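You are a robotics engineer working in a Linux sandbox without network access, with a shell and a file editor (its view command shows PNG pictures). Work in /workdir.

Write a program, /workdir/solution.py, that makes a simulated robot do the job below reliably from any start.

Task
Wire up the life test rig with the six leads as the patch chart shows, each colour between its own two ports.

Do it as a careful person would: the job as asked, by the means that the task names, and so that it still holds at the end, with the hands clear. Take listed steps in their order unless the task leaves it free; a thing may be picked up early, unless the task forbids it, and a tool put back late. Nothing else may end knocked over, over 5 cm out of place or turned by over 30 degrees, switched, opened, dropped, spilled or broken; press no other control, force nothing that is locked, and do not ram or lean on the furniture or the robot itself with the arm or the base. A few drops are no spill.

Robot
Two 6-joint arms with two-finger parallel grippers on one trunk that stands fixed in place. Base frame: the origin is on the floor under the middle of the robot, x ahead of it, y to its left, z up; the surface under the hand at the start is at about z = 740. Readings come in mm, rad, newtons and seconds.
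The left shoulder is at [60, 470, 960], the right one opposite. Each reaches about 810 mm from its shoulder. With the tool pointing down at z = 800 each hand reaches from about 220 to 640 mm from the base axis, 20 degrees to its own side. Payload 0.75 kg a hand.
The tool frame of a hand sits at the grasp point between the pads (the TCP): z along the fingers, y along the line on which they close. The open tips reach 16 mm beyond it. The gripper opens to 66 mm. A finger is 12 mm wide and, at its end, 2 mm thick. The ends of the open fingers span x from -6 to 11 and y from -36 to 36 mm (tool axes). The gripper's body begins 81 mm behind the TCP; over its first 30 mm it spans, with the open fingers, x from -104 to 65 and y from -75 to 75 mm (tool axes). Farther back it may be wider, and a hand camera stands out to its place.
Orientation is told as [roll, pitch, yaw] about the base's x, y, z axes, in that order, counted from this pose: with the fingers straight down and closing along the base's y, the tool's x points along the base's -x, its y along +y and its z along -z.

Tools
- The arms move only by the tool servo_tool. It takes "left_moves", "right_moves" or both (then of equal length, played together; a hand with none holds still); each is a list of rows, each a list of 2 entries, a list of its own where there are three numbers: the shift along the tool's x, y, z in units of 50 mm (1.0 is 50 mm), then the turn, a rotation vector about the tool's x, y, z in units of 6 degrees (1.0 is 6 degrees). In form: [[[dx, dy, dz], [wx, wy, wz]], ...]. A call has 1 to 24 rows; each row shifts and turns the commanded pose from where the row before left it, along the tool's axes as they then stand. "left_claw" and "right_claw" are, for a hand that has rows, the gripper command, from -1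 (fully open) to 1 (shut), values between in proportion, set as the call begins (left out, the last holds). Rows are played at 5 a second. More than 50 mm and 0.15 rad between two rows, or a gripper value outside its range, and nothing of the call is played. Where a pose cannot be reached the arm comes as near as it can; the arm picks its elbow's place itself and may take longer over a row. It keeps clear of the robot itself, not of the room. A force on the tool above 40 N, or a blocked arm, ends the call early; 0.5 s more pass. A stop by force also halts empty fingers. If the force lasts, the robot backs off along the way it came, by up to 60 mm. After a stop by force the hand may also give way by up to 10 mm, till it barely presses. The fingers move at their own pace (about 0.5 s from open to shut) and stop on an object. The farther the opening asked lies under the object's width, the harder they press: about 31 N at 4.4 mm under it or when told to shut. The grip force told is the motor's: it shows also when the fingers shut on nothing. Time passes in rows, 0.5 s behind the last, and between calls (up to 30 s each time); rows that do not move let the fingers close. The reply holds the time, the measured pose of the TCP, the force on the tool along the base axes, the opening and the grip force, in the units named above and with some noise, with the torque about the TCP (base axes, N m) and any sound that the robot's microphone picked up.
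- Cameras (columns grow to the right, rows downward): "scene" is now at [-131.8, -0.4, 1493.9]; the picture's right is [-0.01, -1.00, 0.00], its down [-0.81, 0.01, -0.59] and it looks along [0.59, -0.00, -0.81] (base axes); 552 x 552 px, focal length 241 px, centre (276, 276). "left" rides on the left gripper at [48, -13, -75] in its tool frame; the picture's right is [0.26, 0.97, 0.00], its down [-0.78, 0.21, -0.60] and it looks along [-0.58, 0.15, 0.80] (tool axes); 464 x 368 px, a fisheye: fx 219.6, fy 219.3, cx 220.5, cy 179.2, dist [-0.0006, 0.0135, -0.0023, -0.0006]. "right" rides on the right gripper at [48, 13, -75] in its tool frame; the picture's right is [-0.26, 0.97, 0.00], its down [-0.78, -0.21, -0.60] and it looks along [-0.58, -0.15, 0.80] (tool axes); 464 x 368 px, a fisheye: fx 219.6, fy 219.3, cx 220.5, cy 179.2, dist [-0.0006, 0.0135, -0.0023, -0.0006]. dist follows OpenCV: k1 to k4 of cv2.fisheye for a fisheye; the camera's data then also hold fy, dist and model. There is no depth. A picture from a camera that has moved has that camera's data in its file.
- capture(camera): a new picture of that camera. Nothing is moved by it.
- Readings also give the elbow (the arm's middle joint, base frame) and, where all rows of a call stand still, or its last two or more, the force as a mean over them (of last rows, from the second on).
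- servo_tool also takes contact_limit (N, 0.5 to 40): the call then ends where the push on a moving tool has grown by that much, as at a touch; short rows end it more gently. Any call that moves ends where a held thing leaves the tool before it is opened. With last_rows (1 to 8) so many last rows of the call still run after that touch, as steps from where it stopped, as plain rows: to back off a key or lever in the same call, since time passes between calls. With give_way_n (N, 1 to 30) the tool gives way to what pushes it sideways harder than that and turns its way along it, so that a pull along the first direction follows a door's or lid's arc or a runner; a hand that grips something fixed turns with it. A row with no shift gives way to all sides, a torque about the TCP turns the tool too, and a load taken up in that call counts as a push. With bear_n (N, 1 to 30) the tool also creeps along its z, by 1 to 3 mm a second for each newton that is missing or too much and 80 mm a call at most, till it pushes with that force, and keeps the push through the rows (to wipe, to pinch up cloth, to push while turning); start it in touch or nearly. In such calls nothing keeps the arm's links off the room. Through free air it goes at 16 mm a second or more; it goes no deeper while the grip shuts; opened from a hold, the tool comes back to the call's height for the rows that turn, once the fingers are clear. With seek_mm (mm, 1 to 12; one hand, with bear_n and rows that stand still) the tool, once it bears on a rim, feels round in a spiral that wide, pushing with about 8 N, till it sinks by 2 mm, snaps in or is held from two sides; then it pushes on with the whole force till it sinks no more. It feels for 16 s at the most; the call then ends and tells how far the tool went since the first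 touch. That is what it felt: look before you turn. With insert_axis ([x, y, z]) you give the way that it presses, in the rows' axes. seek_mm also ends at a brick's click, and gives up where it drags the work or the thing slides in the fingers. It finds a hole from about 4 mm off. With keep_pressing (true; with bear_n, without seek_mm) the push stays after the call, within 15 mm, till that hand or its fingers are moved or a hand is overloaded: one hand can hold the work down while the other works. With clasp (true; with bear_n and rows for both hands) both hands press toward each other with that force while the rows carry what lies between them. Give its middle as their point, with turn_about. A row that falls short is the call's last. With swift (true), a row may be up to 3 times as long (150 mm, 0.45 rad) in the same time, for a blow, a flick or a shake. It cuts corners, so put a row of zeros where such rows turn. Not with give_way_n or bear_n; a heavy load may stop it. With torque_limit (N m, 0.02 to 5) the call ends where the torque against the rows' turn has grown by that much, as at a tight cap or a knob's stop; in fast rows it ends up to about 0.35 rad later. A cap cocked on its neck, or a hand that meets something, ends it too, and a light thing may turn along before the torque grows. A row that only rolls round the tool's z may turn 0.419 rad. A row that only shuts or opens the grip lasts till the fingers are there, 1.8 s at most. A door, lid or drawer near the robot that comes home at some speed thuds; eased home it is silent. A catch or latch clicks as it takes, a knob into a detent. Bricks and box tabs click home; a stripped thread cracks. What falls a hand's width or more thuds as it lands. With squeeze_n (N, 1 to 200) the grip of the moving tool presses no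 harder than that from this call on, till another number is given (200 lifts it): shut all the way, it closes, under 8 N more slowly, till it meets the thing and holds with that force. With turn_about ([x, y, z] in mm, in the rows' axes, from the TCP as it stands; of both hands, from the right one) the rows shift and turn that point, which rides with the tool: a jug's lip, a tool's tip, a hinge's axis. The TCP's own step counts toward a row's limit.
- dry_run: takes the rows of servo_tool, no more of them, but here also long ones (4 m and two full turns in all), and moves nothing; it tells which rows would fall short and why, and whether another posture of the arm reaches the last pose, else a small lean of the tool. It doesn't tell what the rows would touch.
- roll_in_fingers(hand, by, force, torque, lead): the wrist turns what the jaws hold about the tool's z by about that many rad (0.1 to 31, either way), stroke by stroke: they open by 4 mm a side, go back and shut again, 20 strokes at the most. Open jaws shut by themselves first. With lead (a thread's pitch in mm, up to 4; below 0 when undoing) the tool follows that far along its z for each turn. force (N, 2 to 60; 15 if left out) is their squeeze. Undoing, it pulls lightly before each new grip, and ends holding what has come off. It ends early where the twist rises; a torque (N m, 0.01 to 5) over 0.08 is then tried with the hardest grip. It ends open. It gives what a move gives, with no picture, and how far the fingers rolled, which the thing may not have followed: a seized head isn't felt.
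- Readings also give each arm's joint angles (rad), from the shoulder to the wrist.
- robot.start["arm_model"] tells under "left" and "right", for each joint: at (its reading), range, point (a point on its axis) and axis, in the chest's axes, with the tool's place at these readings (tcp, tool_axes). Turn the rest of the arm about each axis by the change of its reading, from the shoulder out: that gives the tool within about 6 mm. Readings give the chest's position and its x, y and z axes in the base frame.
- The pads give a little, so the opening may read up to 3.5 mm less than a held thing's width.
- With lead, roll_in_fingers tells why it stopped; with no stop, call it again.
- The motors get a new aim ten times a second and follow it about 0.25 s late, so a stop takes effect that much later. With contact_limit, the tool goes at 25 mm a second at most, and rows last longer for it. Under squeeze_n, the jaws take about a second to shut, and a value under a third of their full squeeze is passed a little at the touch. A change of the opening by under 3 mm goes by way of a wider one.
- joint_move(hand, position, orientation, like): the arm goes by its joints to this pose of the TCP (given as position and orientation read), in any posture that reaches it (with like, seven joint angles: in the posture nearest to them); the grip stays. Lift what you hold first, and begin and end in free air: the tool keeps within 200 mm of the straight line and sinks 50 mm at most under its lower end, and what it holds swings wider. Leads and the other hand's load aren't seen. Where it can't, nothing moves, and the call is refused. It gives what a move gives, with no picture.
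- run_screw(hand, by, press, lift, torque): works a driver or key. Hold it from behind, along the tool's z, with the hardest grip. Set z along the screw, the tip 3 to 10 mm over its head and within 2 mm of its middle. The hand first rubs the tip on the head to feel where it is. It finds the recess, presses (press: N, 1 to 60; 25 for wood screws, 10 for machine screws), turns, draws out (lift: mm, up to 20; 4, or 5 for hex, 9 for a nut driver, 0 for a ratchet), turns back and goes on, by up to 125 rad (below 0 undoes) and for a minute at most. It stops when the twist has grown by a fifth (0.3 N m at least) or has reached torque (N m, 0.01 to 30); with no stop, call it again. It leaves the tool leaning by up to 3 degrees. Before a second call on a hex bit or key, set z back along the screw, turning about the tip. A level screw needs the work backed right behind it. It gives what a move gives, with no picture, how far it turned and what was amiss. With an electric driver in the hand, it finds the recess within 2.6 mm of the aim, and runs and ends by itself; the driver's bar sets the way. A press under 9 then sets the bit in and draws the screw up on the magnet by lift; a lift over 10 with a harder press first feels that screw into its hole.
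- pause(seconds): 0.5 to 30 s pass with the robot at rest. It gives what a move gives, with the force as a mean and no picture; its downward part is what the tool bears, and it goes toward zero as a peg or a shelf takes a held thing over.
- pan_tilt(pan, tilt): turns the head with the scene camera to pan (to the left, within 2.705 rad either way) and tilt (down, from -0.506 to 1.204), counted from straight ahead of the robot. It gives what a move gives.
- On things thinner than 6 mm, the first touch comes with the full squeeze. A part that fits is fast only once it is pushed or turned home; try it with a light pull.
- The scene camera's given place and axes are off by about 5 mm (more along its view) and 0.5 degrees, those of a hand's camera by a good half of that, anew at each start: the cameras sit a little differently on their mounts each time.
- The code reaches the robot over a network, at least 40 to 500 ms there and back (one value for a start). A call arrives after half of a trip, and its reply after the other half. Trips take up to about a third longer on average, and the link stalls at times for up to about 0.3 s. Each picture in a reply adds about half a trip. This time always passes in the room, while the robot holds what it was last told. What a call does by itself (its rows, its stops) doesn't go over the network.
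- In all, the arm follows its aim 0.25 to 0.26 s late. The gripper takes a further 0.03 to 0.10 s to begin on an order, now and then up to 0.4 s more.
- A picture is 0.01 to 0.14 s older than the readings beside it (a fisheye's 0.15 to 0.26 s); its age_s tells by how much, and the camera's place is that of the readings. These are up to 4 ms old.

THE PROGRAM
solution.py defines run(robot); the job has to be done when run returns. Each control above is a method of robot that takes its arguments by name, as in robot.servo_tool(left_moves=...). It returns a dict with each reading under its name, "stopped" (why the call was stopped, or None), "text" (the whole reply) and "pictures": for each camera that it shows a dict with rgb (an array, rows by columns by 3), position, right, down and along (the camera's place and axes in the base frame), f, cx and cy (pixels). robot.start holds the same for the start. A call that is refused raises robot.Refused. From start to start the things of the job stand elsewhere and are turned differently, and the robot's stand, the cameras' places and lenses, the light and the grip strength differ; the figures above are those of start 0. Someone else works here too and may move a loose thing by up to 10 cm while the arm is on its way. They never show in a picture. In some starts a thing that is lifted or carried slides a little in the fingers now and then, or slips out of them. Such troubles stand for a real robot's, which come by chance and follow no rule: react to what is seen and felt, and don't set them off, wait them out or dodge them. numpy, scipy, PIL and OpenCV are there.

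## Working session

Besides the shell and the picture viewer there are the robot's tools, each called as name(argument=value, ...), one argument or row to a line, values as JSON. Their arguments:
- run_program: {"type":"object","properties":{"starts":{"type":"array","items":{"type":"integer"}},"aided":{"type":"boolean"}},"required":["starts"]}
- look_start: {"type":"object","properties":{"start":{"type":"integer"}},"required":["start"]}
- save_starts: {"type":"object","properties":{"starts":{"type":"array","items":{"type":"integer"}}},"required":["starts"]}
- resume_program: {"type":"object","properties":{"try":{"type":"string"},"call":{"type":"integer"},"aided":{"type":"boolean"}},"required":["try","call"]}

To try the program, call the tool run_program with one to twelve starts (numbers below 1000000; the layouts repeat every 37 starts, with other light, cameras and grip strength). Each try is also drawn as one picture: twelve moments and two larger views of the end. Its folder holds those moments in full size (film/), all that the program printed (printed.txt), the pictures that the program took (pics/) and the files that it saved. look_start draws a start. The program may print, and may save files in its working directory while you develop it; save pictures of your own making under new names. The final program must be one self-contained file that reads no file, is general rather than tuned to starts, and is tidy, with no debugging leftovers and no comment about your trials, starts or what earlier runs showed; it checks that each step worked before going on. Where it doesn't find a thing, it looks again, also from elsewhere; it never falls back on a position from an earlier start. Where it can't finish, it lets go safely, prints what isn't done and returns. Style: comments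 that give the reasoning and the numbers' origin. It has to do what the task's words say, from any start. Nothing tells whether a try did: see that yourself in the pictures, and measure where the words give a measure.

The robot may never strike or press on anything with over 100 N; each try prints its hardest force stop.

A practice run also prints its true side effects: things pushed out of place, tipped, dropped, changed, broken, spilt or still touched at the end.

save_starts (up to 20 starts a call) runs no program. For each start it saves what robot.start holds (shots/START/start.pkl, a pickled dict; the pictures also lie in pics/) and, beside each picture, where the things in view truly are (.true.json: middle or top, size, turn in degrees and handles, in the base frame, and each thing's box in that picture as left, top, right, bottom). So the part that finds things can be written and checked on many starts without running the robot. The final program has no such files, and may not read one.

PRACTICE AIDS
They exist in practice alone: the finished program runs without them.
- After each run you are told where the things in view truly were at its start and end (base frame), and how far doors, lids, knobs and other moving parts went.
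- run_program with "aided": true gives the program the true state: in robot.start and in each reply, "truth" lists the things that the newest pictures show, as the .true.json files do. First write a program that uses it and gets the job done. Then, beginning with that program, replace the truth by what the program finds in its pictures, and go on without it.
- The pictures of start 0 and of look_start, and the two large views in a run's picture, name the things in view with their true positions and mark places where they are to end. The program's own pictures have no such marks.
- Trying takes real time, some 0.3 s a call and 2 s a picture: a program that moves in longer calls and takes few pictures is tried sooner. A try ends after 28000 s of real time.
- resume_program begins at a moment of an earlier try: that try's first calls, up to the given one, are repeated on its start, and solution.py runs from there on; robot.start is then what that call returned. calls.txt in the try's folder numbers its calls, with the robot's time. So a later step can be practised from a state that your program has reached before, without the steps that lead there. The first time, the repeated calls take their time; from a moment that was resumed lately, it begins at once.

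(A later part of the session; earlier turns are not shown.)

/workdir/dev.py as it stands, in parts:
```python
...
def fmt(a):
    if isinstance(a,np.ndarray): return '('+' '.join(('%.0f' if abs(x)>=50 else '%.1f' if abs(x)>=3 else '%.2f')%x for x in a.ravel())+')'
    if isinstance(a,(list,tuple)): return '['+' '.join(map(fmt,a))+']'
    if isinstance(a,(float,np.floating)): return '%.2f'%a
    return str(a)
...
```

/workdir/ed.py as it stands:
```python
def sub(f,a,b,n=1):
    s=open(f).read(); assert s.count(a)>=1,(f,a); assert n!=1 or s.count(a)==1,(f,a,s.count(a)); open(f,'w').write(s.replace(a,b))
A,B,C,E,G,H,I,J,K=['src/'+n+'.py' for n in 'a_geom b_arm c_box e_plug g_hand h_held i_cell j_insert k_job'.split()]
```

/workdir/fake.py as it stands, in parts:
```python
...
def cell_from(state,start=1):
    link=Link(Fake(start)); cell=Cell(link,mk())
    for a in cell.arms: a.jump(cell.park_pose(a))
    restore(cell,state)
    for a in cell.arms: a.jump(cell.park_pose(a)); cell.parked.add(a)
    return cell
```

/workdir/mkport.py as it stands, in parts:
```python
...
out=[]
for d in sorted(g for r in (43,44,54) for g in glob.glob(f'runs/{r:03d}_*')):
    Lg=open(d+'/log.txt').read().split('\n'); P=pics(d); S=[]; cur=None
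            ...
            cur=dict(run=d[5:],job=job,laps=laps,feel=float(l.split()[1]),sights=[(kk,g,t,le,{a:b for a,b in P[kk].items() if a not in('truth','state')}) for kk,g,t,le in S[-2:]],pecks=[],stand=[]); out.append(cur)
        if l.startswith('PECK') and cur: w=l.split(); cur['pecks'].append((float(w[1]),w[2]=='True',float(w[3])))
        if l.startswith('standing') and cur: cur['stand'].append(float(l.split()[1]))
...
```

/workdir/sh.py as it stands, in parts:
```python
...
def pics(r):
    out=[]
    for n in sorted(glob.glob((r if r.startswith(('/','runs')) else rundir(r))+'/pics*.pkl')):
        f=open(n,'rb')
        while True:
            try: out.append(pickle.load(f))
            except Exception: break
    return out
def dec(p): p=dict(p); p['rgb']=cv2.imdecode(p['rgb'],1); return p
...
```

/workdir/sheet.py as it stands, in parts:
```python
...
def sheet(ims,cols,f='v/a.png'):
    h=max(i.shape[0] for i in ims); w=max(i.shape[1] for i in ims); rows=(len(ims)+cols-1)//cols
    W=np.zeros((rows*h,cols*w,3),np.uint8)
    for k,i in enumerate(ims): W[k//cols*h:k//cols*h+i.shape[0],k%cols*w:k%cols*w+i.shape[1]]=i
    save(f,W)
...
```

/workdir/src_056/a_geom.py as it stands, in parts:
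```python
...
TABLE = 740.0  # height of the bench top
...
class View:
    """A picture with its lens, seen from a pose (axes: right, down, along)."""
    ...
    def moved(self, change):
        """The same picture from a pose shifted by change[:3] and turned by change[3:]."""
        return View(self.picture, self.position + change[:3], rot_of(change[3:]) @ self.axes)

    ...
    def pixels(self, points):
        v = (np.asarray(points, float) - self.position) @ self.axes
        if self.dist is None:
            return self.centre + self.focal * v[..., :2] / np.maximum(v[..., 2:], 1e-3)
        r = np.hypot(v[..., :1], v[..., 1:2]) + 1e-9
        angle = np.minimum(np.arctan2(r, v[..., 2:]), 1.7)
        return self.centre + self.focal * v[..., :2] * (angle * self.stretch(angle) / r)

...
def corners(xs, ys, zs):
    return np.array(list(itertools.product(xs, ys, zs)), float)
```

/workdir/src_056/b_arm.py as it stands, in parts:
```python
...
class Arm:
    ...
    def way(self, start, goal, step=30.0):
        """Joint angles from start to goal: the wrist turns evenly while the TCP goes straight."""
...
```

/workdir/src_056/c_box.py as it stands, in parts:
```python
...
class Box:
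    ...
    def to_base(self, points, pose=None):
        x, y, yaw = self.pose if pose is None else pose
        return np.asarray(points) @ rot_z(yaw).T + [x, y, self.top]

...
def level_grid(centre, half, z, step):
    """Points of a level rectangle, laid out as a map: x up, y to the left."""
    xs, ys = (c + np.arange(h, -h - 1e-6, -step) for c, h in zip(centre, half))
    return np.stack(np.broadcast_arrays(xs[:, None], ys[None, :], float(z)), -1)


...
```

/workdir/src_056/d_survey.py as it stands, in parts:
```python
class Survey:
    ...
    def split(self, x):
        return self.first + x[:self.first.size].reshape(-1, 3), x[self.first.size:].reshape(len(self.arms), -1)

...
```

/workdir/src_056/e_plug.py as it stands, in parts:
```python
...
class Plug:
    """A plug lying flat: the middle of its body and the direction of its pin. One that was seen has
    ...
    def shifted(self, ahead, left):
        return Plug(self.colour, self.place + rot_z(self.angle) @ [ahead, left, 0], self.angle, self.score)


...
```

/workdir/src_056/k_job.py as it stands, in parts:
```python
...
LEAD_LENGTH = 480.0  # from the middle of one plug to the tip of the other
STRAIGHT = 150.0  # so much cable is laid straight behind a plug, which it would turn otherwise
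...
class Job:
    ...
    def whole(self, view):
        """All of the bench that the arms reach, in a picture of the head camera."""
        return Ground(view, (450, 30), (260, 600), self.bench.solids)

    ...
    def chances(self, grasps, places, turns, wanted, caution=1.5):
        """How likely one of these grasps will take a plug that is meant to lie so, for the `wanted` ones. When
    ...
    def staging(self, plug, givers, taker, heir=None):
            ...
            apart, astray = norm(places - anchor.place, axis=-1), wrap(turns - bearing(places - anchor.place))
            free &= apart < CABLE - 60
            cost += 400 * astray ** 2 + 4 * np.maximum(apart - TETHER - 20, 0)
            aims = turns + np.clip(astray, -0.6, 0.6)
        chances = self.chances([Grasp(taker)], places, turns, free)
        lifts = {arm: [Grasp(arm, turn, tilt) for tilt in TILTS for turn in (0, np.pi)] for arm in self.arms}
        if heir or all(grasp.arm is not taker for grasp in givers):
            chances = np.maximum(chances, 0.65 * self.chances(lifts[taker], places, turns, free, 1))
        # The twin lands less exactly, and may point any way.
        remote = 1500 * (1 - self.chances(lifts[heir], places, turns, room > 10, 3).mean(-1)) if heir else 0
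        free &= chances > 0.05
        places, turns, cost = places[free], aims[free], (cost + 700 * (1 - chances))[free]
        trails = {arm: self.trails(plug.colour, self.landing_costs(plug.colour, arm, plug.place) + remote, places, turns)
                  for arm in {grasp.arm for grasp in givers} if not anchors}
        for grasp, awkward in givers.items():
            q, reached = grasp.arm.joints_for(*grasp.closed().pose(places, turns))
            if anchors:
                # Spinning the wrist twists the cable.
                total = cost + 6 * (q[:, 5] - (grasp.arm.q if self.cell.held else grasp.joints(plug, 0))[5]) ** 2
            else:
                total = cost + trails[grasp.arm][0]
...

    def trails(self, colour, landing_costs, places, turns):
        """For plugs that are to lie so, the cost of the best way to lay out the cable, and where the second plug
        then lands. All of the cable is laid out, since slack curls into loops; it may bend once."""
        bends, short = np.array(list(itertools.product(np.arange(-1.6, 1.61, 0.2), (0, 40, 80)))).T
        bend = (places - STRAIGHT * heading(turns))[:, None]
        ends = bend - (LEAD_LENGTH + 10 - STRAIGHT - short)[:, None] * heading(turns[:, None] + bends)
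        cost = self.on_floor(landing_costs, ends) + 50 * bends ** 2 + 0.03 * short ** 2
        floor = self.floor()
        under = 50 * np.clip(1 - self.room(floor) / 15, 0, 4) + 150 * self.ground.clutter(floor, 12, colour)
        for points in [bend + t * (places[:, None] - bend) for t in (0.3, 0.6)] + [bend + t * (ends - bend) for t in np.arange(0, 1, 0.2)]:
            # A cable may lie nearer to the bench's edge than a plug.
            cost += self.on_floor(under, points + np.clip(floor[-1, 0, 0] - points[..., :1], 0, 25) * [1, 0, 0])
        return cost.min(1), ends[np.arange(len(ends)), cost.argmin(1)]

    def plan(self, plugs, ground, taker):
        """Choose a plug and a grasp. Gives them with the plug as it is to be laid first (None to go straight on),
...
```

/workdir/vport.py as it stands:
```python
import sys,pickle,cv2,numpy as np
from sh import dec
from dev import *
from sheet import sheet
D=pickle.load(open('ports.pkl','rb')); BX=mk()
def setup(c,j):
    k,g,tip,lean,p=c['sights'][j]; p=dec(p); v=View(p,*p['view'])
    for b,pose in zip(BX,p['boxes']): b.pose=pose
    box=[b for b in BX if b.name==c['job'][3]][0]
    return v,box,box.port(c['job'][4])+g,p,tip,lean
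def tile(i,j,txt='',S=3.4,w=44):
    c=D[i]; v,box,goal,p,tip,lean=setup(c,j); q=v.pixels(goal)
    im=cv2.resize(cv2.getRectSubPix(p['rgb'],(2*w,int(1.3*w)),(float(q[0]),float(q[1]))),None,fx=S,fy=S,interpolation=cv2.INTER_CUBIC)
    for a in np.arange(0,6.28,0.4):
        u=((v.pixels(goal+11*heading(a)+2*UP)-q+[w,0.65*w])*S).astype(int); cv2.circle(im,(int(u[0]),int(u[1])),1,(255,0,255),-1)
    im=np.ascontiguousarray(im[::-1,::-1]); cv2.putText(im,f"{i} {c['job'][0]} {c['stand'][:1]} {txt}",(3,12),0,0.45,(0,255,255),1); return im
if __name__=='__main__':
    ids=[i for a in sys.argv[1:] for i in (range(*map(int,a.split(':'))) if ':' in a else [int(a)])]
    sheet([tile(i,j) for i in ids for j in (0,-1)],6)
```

```bash
cd /workdir && for s in 289 326 294 280 272 266 267 281 292 286 259; do grep -v "^    #[0-9]* \[" runs/056_start$s/log.txt | grep -v "^  miss" | grep -B7 -E "TROUBLE the plug (sits|has piv)" | grep -E "^(grip|sight|insert|FEEL|TROUBLE|  lap|  entry|  straighten|  draw)|pic" | cut -c1-140 | sed "s/^/$s /"; done
```

```text
289     #244 pic 53 left black
289 sight goal (-0.49 0.75 0.90) tip (41.6 -0.38 21.2) 0.13 4.52 off (4.6 4.6 14.6)
289   entry (-1.03 -7.8 -13.5) -9.47
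289   entry (-2.68 -5.6 -21.4) -9.47
289     #249 pic 54 left black
289 sight goal (-0.44 0.26 0.96) tip (41.9 -0.32 21.3) 0.13 3.61 off (-2.91 -5.1 -21.8)
289 FEEL -37.08
289 TROUBLE the plug has pivoted in the fingers
289     #484 pic 95 right hover
289     #492 pic 96 right grip
289 grip (27.2 0.00 29.4) (29.1 -1.60 28.3) 0.14 11.80
289 TROUBLE the plug sits askew in the fingers
289     #512 pic 101 right hover
289     #520 pic 102 right grip
289 grip (27.0 0.00 29.1) (19.7 0.22 30.8) -0.42 12.20
289 TROUBLE the plug sits askew in the fingers
289     #752 pic 146 right blue
289 sight goal (0.09 -0.50 0.78) tip (29.2 -1.88 28.0) 0.15 4.29 off (9.9 15.7 19.3)
289   entry (-1.86 9.5 -3.8) 0.00
289   entry (-1.70 9.5 -4.0) 0.00
289     #758 pic 147 right blue
289 sight goal (0.22 -0.80 0.89) tip (29.3 -1.58 28.0) 0.15 4.74 off (-1.87 10.0 -4.1)
289 FEEL -9.94
289 TROUBLE the plug has pivoted in the fingers
326     #714 pic 144 right hover
326     #722 pic 145 right grip
326 grip (26.5 0.00 28.9) (28.9 -0.92 28.1) 0.15 12.20
326 TROUBLE the plug sits askew in the fingers
326     #1291 pic 260 right hover
326     #1299 pic 261 right grip
326 grip (26.4 0.00 28.7) (25.9 -0.70 25.6) 0.15 12.10
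326 TROUBLE the plug sits askew in the fingers
294     #745 pic 138 right hover
294     #753 pic 139 right grip
294 grip (20.5 0.00 24.5) (19.1 -0.40 23.9) -0.04 12.00
294 TROUBLE the plug sits askew in the fingers
294     #780 pic 144 right blue
294 sight goal (0.07 0.70 1.03) tip (27.5 -2.69 28.8) 0.05 4.34 off (0.33 12.3 9.2)
294   entry (-2.53 9.5 -5.7) 0.00
294   entry (-2.50 9.5 -5.8) 0.00
294     #786 pic 145 right blue
294 sight goal (0.18 0.92 1.01) tip (27.3 -2.34 28.7) 0.05 4.27 off (-2.51 9.6 -5.5)
294 FEEL -14.65
294 TROUBLE the plug has pivoted in the fingers
280   entry (1.37 -11.8 0.10) -4.60
280   lap 22 (3.7 -20.4 -3.3)
280   entry (0.62 -13.6 -3.5) -4.60
280   entry (1.02 -13.5 -3.8) -4.60
280     #554 pic 90 right yellow
280 sight goal (2.54 1.43 0.01) tip (28.0 1.06 17.4) 0.01 4.11 off (2.94 -13.3 -3.4)
280 FEEL -10.93
280 TROUBLE the plug has pivoted in the fingers
```

```bash
cd /workdir && grep -E "^(plan black lead in battery|land at|hang|inspect)|laid" runs/056_start326/log.txt | head -62 | cut -c1-150
```

```text
inspect right (431 -257 746) [[(431 -252) 2.65 0.87] [(415 -287) 2.65 0.85]]
plan black lead in battery NEG right (431 -252) 2.65 -0.17 0 [(511 -258) -1.57 left]
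land at (319 173 746)
hang (0.98 0.41 0.91 -1.66 1.94 1.33) tail (-0.14 0.20 -0.97) twist 0.60 0.00
hang (1.11 0.57 0.67 0.08 0.81 2.60) tail (-0.26 0.37 0.89) twist 0.38 0.00
    #68 pic 16 scene laid
inspect left (319 173 746) [[(387 112) 1.79 0.86]]
inspect right (518 -259 746) [[(512 -258) -1.78 0.93]]
plan black lead in battery NEG right (512 -258) -1.78 -0.17 0 [(551 -238) -1.31 left]
land at (303 175 746)
hang (0.84 0.36 0.68 0.01 1.41 -1.09) tail (-0.36 0.91 0.21) twist 0.57 0.00
hang (1.05 0.55 0.67 0.49 0.95 -0.83) tail (-0.23 0.59 0.77) twist 0.28 0.00
    #99 pic 23 scene laid
inspect left (303 175 746) [[(318 111) 2.18 0.77]]
plan black lead in battery NEG left (318 111) 2.18 -0.17 -0.35 [(471 402) 1.83 left]
inspect right (555 -233 746) [[(552 -230) -1.62 0.93] [(530 -149) -0.71 0.33]]
plan black lead in battery NEG right (552 -230) -1.62 -0.17 0 [(351 -238) -0.52 left]
land at (272 173 746)
hang (1.25 0.50 0.76 -1.46 1.27 -1.78) tail (0.10 0.14 -0.98) twist 0.53 0.00
hang (1.16 0.59 0.66 0.12 0.60 -1.43) tail (-0.81 0.53 0.25) twist 1.25 0.00
    #141 pic 31 scene laid
inspect left (272 173 746) []
inspect right (349 -240 746) [[(351 -236) -1.24 0.95]]
plan black lead in battery NEG right (351 -236) -1.24 0.17 0 [(331 -218) -0.79 left]
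land at (288 181 746)
hang (1.48 0.45 0.85 -1.47 1.26 -1.74) tail (-0.27 0.08 -0.96) twist 1.02 0.00
hang (1.16 0.66 0.75 1.20 0.72 -0.47) tail (0.68 0.06 0.73) twist 0.91 0.00
    #175 pic 38 scene laid
inspect left (288 181 746) []
inspect left (235 89 746) [[(234 85) 1.57 0.91]]
inspect right (328 -220 746) [[(328 -217) -1.78 0.89]]
plan black lead in battery NEG right (328 -217) -1.78 -0.17 0 [(271 -318) -1.31 left]
land at (279 164 746)
hang (1.05 0.31 0.79 0.00 1.36 -0.84) tail (-0.33 0.88 0.33) twist 0.46 0.00
hang (1.15 0.53 0.68 0.07 0.84 -0.88) tail (-0.48 0.67 0.56) twist 0.68 0.00
    #210 pic 46 scene laid
inspect left (279 164 746) []
inspect right (276 -326 746) [[(278 -318) -0.90 0.95] [(243 -288) 0.36 0.34] [(196 -301) -2.97 0.34]]
plan black lead in battery NEG right (278 -318) -0.90 -0.17 0 [(311 -258) -0.79 left]
land at (277 181 746)
hang (1.53 0.48 0.79 -1.46 1.27 -1.77) tail (0.06 0.16 -0.98) twist 1.06 0.00
hang (1.15 0.58 0.71 0.15 0.56 -1.21) tail (-0.69 0.55 0.47) twist 1.11 0.00
    #242 pic 53 scene laid
inspect left (277 181 746) []
inspect right (314 -262 746) [[(315 -257) -0.87 0.92] [(236 -214) 0.34 0.36]]
plan black lead in battery NEG right (315 -257) -0.87 0.17 0 [(491 -278) -0.79 left]
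land at (322 163 746)
hang (1.47 0.48 0.68 -1.23 1.36 -1.69) tail (-0.49 0.26 -0.83) twist 0.98 0.00
hang (1.12 0.61 0.84 1.24 0.71 -0.53) tail (0.68 0.03 0.73) twist 0.93 0.00
    #279 pic 60 scene laid
inspect left (322 163 746) []
inspect right (489 -277 746) [[(489 -272) -1.58 0.96] [(422 -213) 2.95 0.32]]
plan black lead in battery NEG right (489 -272) -1.58 -0.65 0 [(531 -218) -1.57 left]
land at (287 169 746)
hang (0.83 0.34 0.69 0.22 1.48 -0.62) tail (0.10 0.99 0.04) twist 0.19 0.00
hang (1.12 0.44 0.81 0.45 0.90 -0.55) tail (0.01 0.90 0.44) twist 0.01 0.00
    #311 pic 67 scene laid
inspect left (287 169 746) [[(349 127) 2.22 0.86]]
plan black lead in battery NEG left (349 127) 2.22 -0.17 0 [(471 402) 1.83 left]
land at (237 132 746)
hang (-0.88 0.30 0.77 0.21 1.38 0.72) tail (-0.00 -0.98 0.21) twist 0.58 0.00
hang (-1.40 0.01 1.01 0.56 1.96 0.57) tail (-0.03 -0.97 -0.24) twist 0.63 0.00
```

```bash
cd /workdir && python sh.py 1.0 4 56_326 15 16 22 23 30 31 37 38 45 46 52 53 59 60 66 67; cp v/a.png v/b.png; python crop.py 56_289 51:55 96 102 145:148 56_326 145 261 56_294 139 143:146
```

```text
(no output)
```

View /workdir/v/b.png

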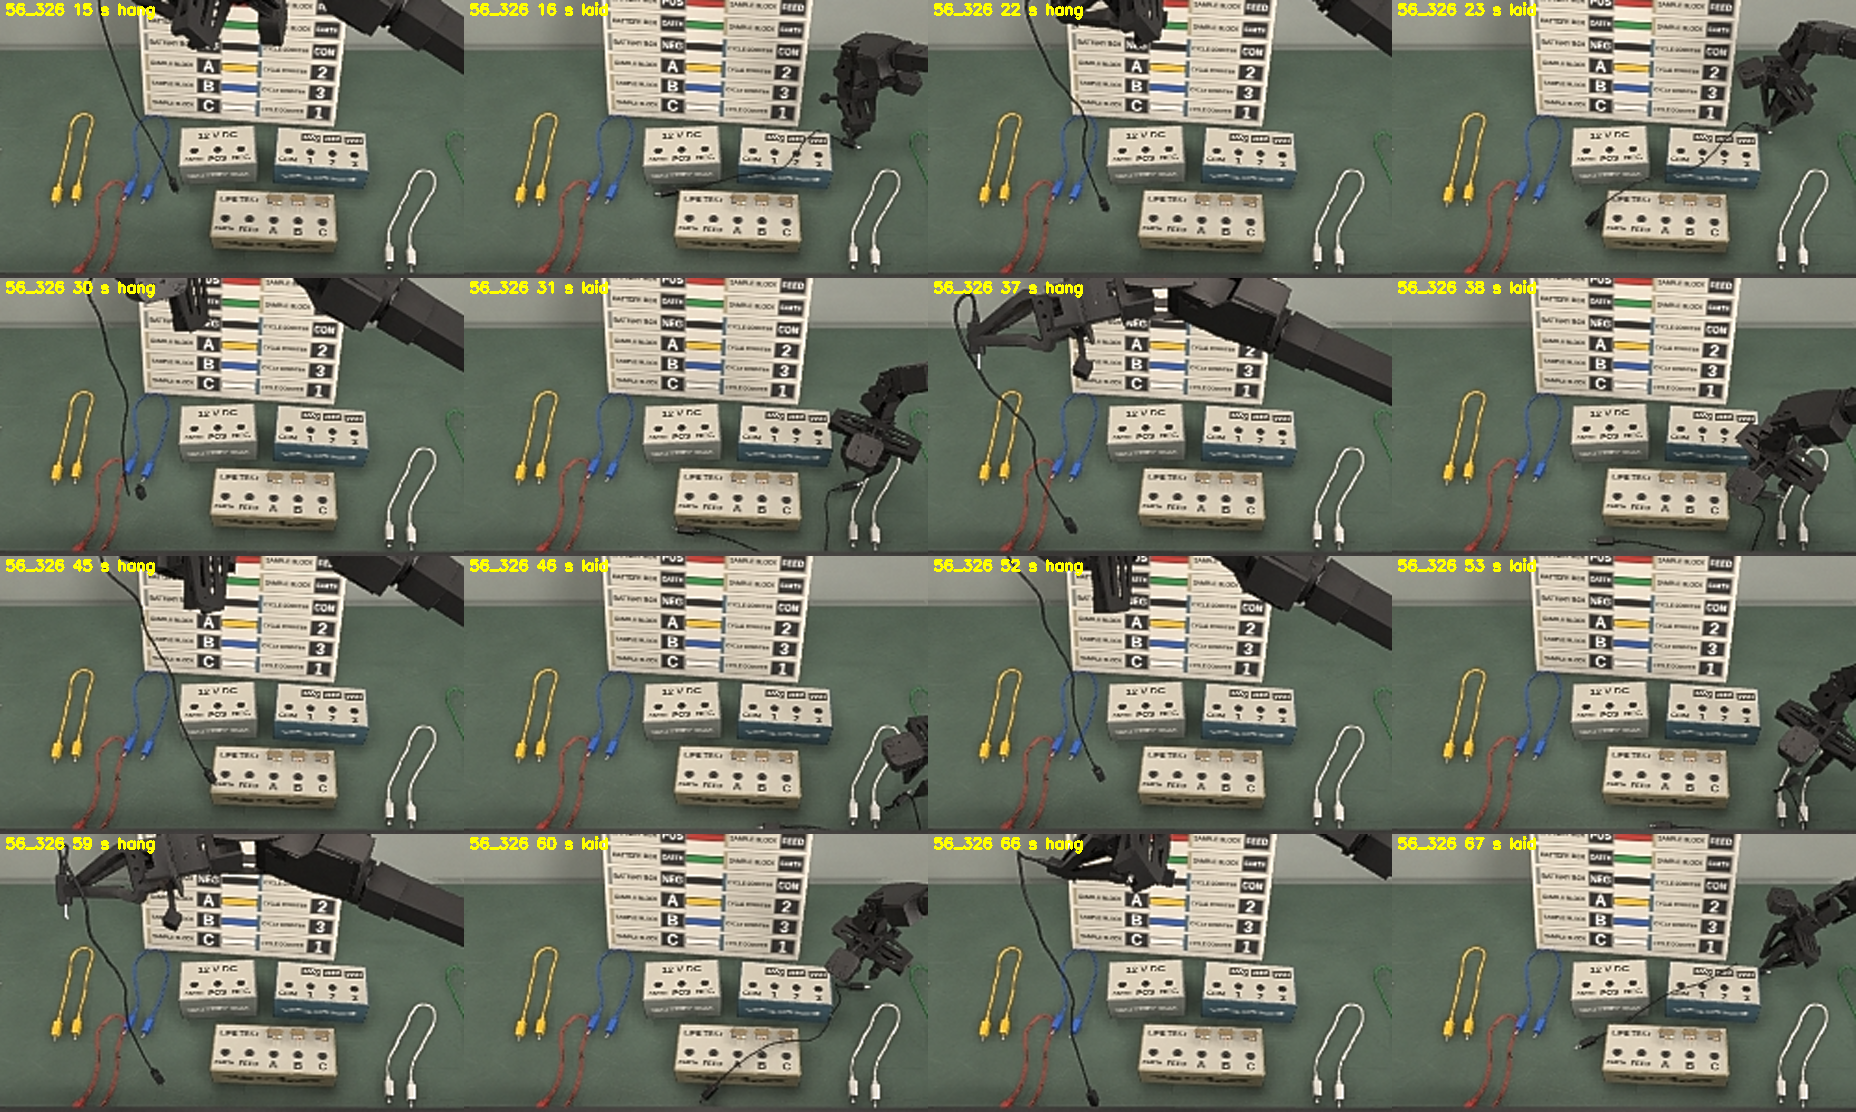

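View /workdir/v/a.png

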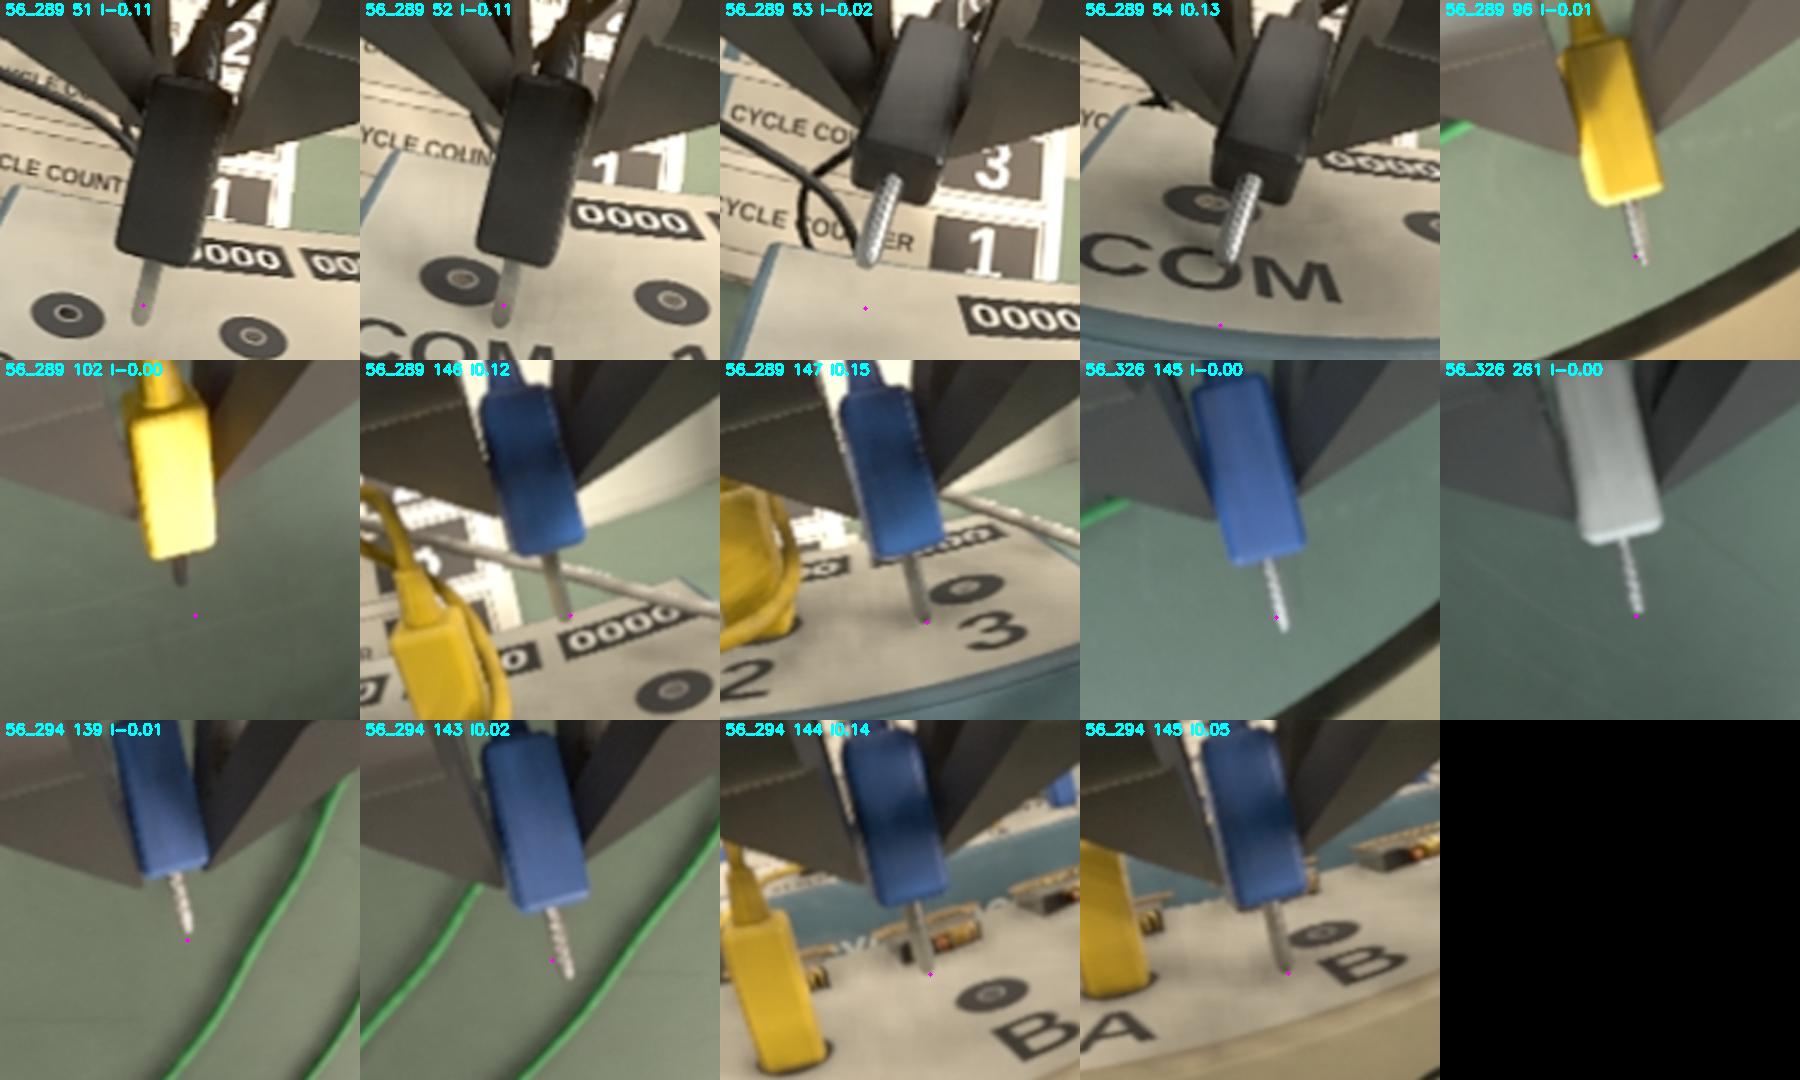

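```bash
cd /workdir && sed -i 's/for r in (43,44,54)/for r in map(int,sys.argv[1:])/' mkport.py && sed -i "s/        if l.startswith('PECK') and cur/        if l.lower().startswith('cable') and cur: cur['cable']=float(l.split()[1])\n        if l.startswith('PECK') and cur/" mkport.py && cp ports.pkl ports_old.pkl && python mkport.py 56 >/dev/null; python - <<'E'
from vport import *
keys=[]
for i,c in enumerate(D):
    if (c.get('cable',0)>0.12 or c['laps']) and (c['run'],c['job']) not in keys: keys.append((c['run'],c['job']))
ims=[]
for k in keys:
    print(k[0][9:],k[1][0],k[1][4],end=': ')
    for i,c in enumerate(D):
        if (c['run'],c['job'])==k:
            print(f"[{i} L{c['laps']} f{c['feel']} c{c.get('cable')} {[p[2] for p in c['pecks']]} {c['stand']}]",end=' '); ims.append(tile(i,-1,f"L{c['laps']}",S=2.6))
    print()
sheet(ims,8)
E
```

```text
259 white 1: [2 L0 f0.53 c0.86 [] []] [3 L1 f-0.43 c0.11 [14.33] [0.05]] 
267 red POS: [33 L0 f-1.38 c0.92 [] []] [34 L1 f-0.37 c0.84 [11.73] [2.33, 2.53]] [35 L2 f-0.5 c0.41 [7.55] []] [36 L2 f-0.66 c0.32 [12.98] [0.7, 0.02]] 
273 black COM: [53 L0 f0.97 c0.44 [] []] [54 L1 f0.53 c0.98 [13.3] [1.01, 1.01]] 
273 green EARTH: [63 L0 f0.88 c0.94 [] []] [64 L1 f0.45 c0.85 [13.63] [0.45]] 
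280 yellow 2: [70 L0 f-1.48 c0.36 [] []] [71 L1 f1.86 c0.16 [13.59] [0.7, 0.92]] [72 L2 f-0.23 c0.24 [12.31] [1.38, 2.03]] [73 L3 f-3.31 c0.1 [8.81] []] [74 L3 f-1.66 c0.11 [9.58] []] [75 L3 f-1.04 c0.19 [0.3, 13.02] [1.03, 0.82]] [76 L4 f-10.93 cNone [] []] [77 L0 f-1.16 c0.35 [13.66] [0.59]] 
280 blue 3: [79 L0 f-2.64 c0.22 [] []] [80 L1 f3.25 c0.03 [12.99] [1.36, 1.62]] [81 L2 f-3.87 c0.03 [0.18, 0.21, -0.02] []] [82 L2 f-6.41 c0.1 [0.02, -0.15, -0.06] []] [83 L2 f4.74 c0.12 [13.1] [0.99]] 
281 black NEG: [89 L0 f-2.04 c0.5 [] []] [90 L1 f-0.4 c0.06 [13.59] [-0.0]] 
286 yellow A: [107 L0 f-0.61 c0.02 [11.54] [2.1, 1.61]] [108 L1 f-0.78 c0.01 [14.1] [0.14]] 
289 black COM: [116 L0 f-6.04 c0.62 [] []] [117 L1 f-7.08 c0.63 [19.68] []] [118 L1 f-37.08 cNone [] []] [119 L0 f0.76 c0.05 [0.02, 13.95] [0.27]] 
289 yellow 2: [122 L0 f0.63 c0.33 [] []] [123 L1 f0.46 c0.65 [13.53] [0.56]] 
289 blue 3: [125 L0 f-9.94 cNone [] []] [126 L0 f-0.67 c0.56 [] []] [127 L1 f0.1 c0.06 [13.73] [0.25]] 
294 black NEG: [149 L0 f-3.7 c0.73 [] []] [150 L1 f-0.41 c0.34 [13.73] [1.23, 0.52]] 
294 yellow 2: [154 L0 f0.35 c0.23 [] []] [155 L1 f-0.34 c0.22 [12.52] [1.87, 1.66]] [156 L2 f-0.17 c0.04 [13.47] [1.16, 0.15]] 
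294 blue 3: [158 L0 f-0.85 c0.09 [12.86] [1.9, 1.38]] [159 L1 f0.79 c0.11 [13.89] [0.55]] 
294 green EARTH: [164 L0 f-2.04 c0.55 [] []] [165 L1 f1.48 c0.93 [13.74] [0.4]] 
326 blue 3: [172 L0 f-0.33 c0.42 [] []] [173 L1 f-2.03 c0.28 [13.92] [0.3]] 
326 black COM: [179 L0 f-1.09 c0.39 [] []] [180 L1 f1.14 c0.34 [13.75] [0.19]] 
```

View /workdir/v/a.png

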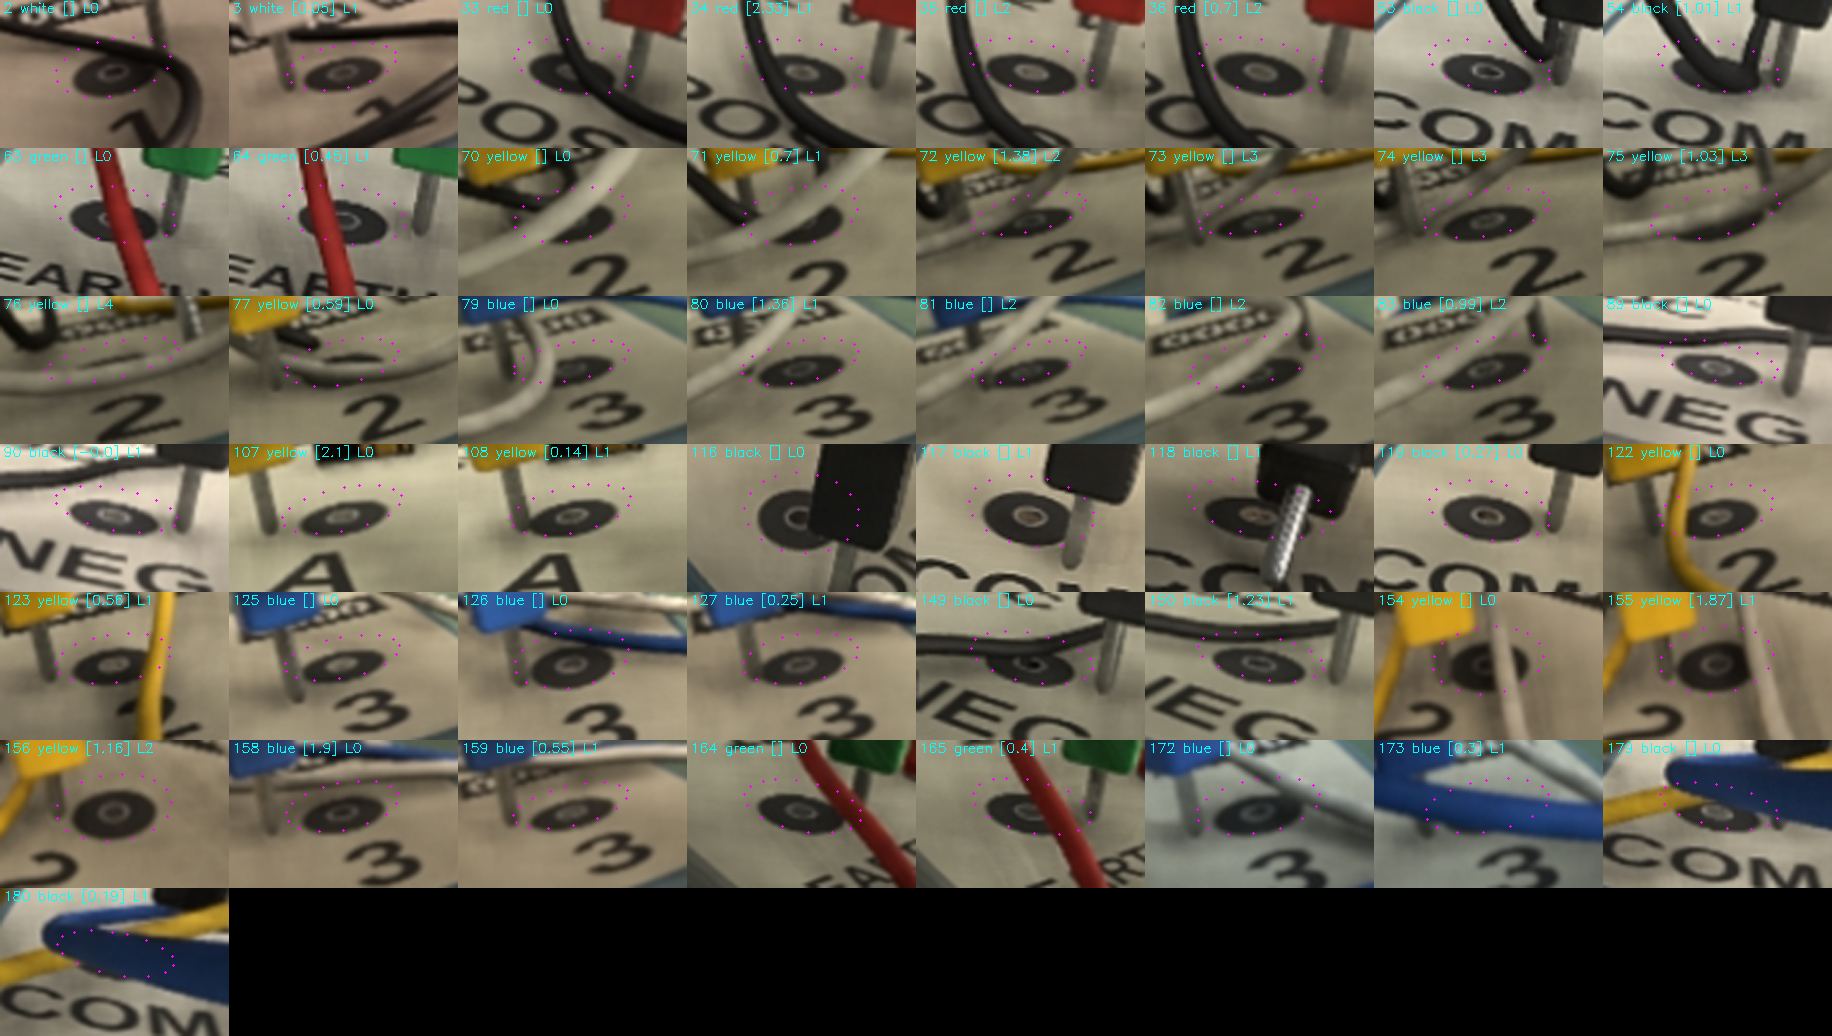

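```bash
cd /workdir && python - <<'E'
from ed import *
sub(K,'''        # The twin lands less exactly, and may point any way.
        remote = 1500 * (1 - self.chances(lifts[heir], places, turns, room > 10, 3).mean(-1)) if heir else 0
''','''        # The twin may come to point any way, and a cable laid past a box drags it back unless 10 cm are to spare.
        remote, spare = (1500 * (1 - self.chances(lifts[heir], places, turns, room > 10, 3).mean(-1)), 100) if heir else (0, 0)
''')
sub(K,"plug.place) + remote, places, turns)","plug.place) + remote, places, turns, spare)")
sub(K,"def trails(self, colour, landing_costs, places, turns):","def trails(self, colour, landing_costs, places, turns, spare):")
sub(K,"then lands. All of the cable is laid out, since slack curls into loops; it may bend once.","then lands. All but `spare` mm of the cable are laid out, since slack curls into loops; it may bend once.")
sub(K,"(LEAD_LENGTH + 10 - STRAIGHT - short)","(LEAD_LENGTH + 10 - STRAIGHT - spare - short)")
E
cat > t_ho2.py <<'E'
from fake import *
from sh import pics,dec,sheet
import dev
class LL:
    now=''
    def keep(s): pass
    def say(s,*a): print(*map(fmt,a),end='; ')
dev.L=LL()
d='runs/056_start326'
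cell=cell_from(sorted(glob.glob(d+'/state*.pkl'),key=lambda f:int(f.split('state')[-1][:-4]))[0],30); job=Job(cell); b=cell.bench
P=[p for p in pics(d) if p['cam']=='scene']; v=View(dec(P[1])).moved(cell.head_shift); job.ground=job.whole(v)
g=level_grid((400,0),(230,560),TABLE+5,1.0); im=np.ascontiguousarray(cv2.remap(v.rgb,v.pixels(g).astype(np.float32),None,cv2.INTER_CUBIC)); px=lambda p:(int(560-p[1]),int(630-p[0]))
for bx in b.boxes: cv2.polylines(im,[np.array([px(p) for p in bx.to_base(corners(*[(-d/2,d/2) for d in bx.size[:2]],(0,)))[[0,1,3,2]]])],True,(255,0,255),1)
for col,p,a in (('black',(431,-252),2.65),('black',(512,-258),-1.78),('green',(320,-446),-2.98),('green',(299,-224),0.4)):
    job.tried=[]
    for k in range(3):
        plug,grasp,laid,bt=job.plan([Plug(col,(*p,746.5),a)],job.ground,cell.arms[0]); job.tried.append(laid.place)
        print(col,grasp.turn,grasp.tilt,fmt(laid.place),laid.angle,fmt(laid.twin),bt)
        c=(255,128,0) if col=='black' else (0,255,0)
        cv2.polylines(im,[np.array([px(laid.twin),px(laid.shifted(-STRAIGHT,0).place),px(laid.place)])],False,c,1); cv2.circle(im,px(laid.place),4,c,-1)
sheet([im],1)
E
python t_ho2.py
```

```text
staging inf; staging 910.95; black 0 0.17453292519943295 (291 -198 746) -1.0471975511965965 (281 163 746) True
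staging inf; staging 1017.18; black 0 0.17453292519943295 (331 -198 746) -2.094395102393195 (340 163 746) True
staging inf; staging 1167.25; black 0 0.17453292519943295 (311 -218 746) -1.0471975511965965 (254 151 746) True
staging inf; staging 925.57; black 0 -0.17453292519943295 (291 -198 746) -1.0471975511965965 (281 163 746) True
staging inf; staging 1019.31; black 3.141592653589793 0.17453292519943295 (351 -198 746) -1.8325957145940452 (310 174 746) True
staging inf; staging 1046.03; black 0 -0.17453292519943295 (271 -178 746) -1.308996938995746 (311 194 746) True
staging inf; staging 925.50; green 0 0.17453292519943295 (291 -198 746) -1.0471975511965965 (281 163 746) True
staging inf; staging 1059.13; green 0 0.17453292519943295 (331 -198 746) -2.094395102393195 (340 163 746) True
staging inf; staging 1138.96; green 0 0.17453292519943295 (311 -218 746) -1.0471975511965965 (254 151 746) True
staging inf; staging 892.76; green 0 -0.17453292519943295 (291 -198 746) -1.0471975511965965 (281 163 746) True
staging inf; staging 1004.45; green 3.141592653589793 0.17453292519943295 (351 -198 746) -1.8325957145940452 (310 174 746) True
staging inf; staging 1022.47; green 0 -0.17453292519943295 (271 -178 746) -1.308996938995746 (311 194 746) True
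```

View /workdir/v/a.png

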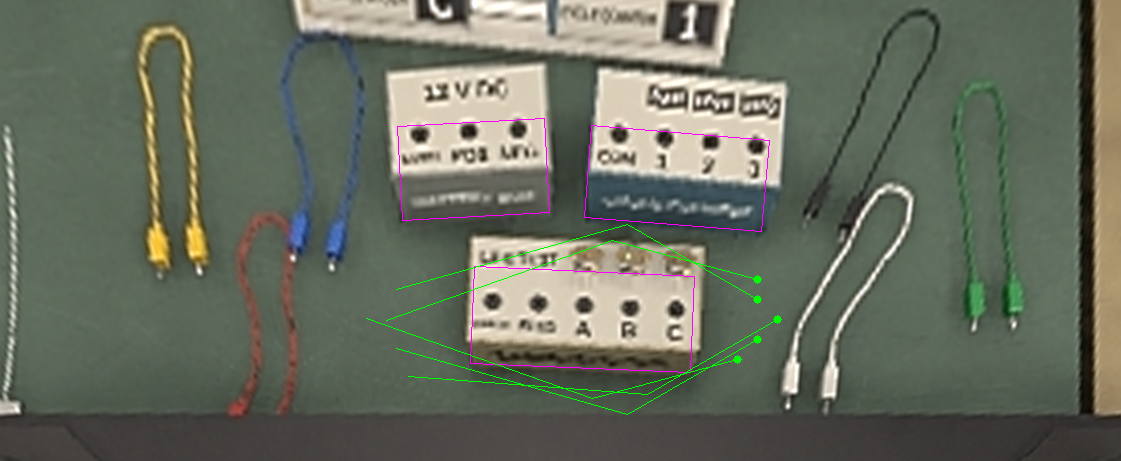

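```bash
cd /workdir && grep -v "^    #[0-9]* \[" runs/056_start289/log.txt | awk '/plan green lead in battery EARTH left \(484/{f=1} /TROUBLE the plug does not go in/{f=0} f' | grep -E "^(grip|sight|insert|FEEL|PECK|  lap|  straighten)|pic" | cut -c1-130; for s in 259 266 267 272 281 286 292; do echo "--- $s"; grep -E "^(TROUBLE|MOVED|HOOKED|AUDIT|RIDER)|STOP|thud|pop" runs/056_start$s/log.txt | cut -c1-110; done; grep -B12 -A6 "pop, thud" runs/056_start326/log.txt | cut -c1-120
```

```text
    #1130 pic 221 left hover
    #1138 pic 222 left grip
grip (26.4 -0.00 28.8) (25.2 2.34 28.4) -0.03 12.00
insert (-1.00 0.55 1.84 1.42 0.70 -2.12)
    #1141 pic 223 scene hang
    #1143 pic 224 scene hang
    #1147 pic 225 left green
sight goal (-1.31 -2.28 -0.80) tip (25.3 2.24 29.3) -0.06 3.83 off (5.1 -13.1 13.4)
    #1151 pic 226 left green
sight goal (-0.37 -1.28 -0.33) tip (25.3 2.74 28.4) -0.03 3.57 off (-0.40 -11.4 0.48)
FEEL 1.06
sight goal (-0.37 -1.28 -0.33) tip (25.1 2.84 29.5) -0.03 3.55 off (0.54 -11.3 -0.05)
PECK 0.13 False 0.13 seen (0.04 -0.81 0.02) (0.00 0.00 0.00) 0
PECK 0.69 False 0.69 seen (-0.18 0.71 -0.48) (-0.00 -0.50 0.00) 0
PECK 0.72 False 0.72 seen (3.6 0.13 -0.15) (-1.50 -0.00 0.00) 0
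    #1171 pic 227 left green
sight goal (-0.41 -1.20 -0.21) tip (25.3 2.98 28.7) -0.00 3.57 off (-1.04 -10.7 0.16)
FEEL 0.35
sight goal (-0.41 -1.20 -0.21) tip (25.1 3.0 29.1) -0.00 3.56 off (-0.73 -10.6 0.05)
PECK 0.37 False 0.37 seen (1.34 -1.24 -0.16) (-1.25 -0.00 0.00) 0
PECK 0.12 False 0.12 seen (-0.68 -1.16 -0.04) (1.50 0.00 0.00) 0
PECK 0.91 False 0.91 seen (-0.02 1.06 -0.36) (-1.25 -0.50 0.00) 0
    #1193 pic 228 left green
sight goal (-0.43 -1.30 -0.06) tip (26.1 2.80 28.4) 0.06 3.45 off (2.18 -10.5 -0.80)
FEEL -1.73
sight goal (-0.43 -1.30 -0.06) tip (26.5 2.63 26.8) 0.05 3.48 off (0.66 -10.7 -0.04)
PECK 0.30 False 0.30 seen (-1.42 -0.57 -0.09) (2.00 -0.25 0.00) 0
PECK 0.24 False 0.24 seen (3.1 1.04 -0.11) (-1.50 -0.50 0.00) 0
PECK 0.25 False 0.25 seen (1.90 0.05 -0.10) (-1.50 -0.25 0.00) 0
    #1209 pic 229 left green
sight goal (-0.71 -1.31 -0.19) tip (26.6 2.60 26.7) 0.05 3.45 off (2.74 -10.8 0.04)
FEEL 0.09
sight goal (-0.71 -1.31 -0.19) tip (26.5 2.60 26.8) 0.05 3.45 off (2.81 -10.8 0.01)
PECK 0.19 False 0.19 seen (-2.08 -0.19 -0.08) (2.25 -0.75 0.00) 0
--- 259
    #367 [538.5] l n=3 (339 185 760) F (4.0 -1.00 3.0) op 21.50 STOP stopped in row 3 (left hand): the force o
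--- 266
--- 267
    #622 [861.1] l n=17 (527 180 857) F (8.0 -8.0 -5.0) op 12.20  [heard: pop]
--- 272
    #749 [1202.8] l n=2 (499 68 821) F (-4.0 6.0 4.0) op 12.00 STOP stopped in row 2 (left hand): the force on
--- 281
--- 286
    #214 [318.4] r n=2 (542 52 819) F (-4.0 -2.00 3.0) op 12.30 STOP stopped in row 2 (right hand): the force 
    #423 [604.1] r n=17 (411 96 837) F (-2.00 -6.0 -2.00) op 12.10  [heard: pop]
--- 292
    #124 [191.5] l n=2 (550 -17.3 822) F (-4.0 2.00 4.0) op 11.90 STOP stopped in row 2 (left hand): the force
  push 12.00 (-0.51 -0.23 -13.6) 
    #781 [1229.2] r n=2 (434 -167 826) F (-4.0 -9.0 24.0) op 12.00  
  push 14.00 (-0.05 -0.08 -13.9) 
PECK 13.92 True 13.92 seen (-0.51 -0.89 -0.94) (0.00 0.00 0.00) 0
    #782 [1230.2] r n=2 (434 -166 826) F (3.0 6.0 -1.00) op 12.00  
    #783 [1231.1] r n=1 (434 -166 826) F (4.0 5.0 -1.00) op 12.00  
    #784 pic 158 right blue
sight goal (0.55 0.47 0.52) tip (26.6 -0.03 25.0) -0.06 3.95 off (0.41 0.15 -13.7)
standing 0.30
    #785 [1232.4] r n=2 (434 -166 826) F (5.0 6.0 -1.00) op 12.00  
    #786 [1233.4] r n=1 (434 -167 826) F (3.0 5.0 -2.00) op 21.70  
    #787 [1235.0] r n=5 (401 -166 870) F (6.0 9.0 -7.0) op 21.70  
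    #788 [1236.9] r n=6 (400 -167 1034) F (-1.00 0.00 -7.0) op 21.70  [heard: pop, thud]
== blue
    #789 [1242.3] r n=24 (326 -387 882) F (1.00 2.00 5.0) op 65.80  
    #790 [1243.1] r n=1 (326 -387 879) F (2.00 1.00 6.0) op 65.80  
    #791 pic 159 right inspect
inspect right (291 -378 746) []
    #792 [1245.5] r n=7 (285 -506 1020) F (2.00 -0.00 -7.0) op 65.80  
```

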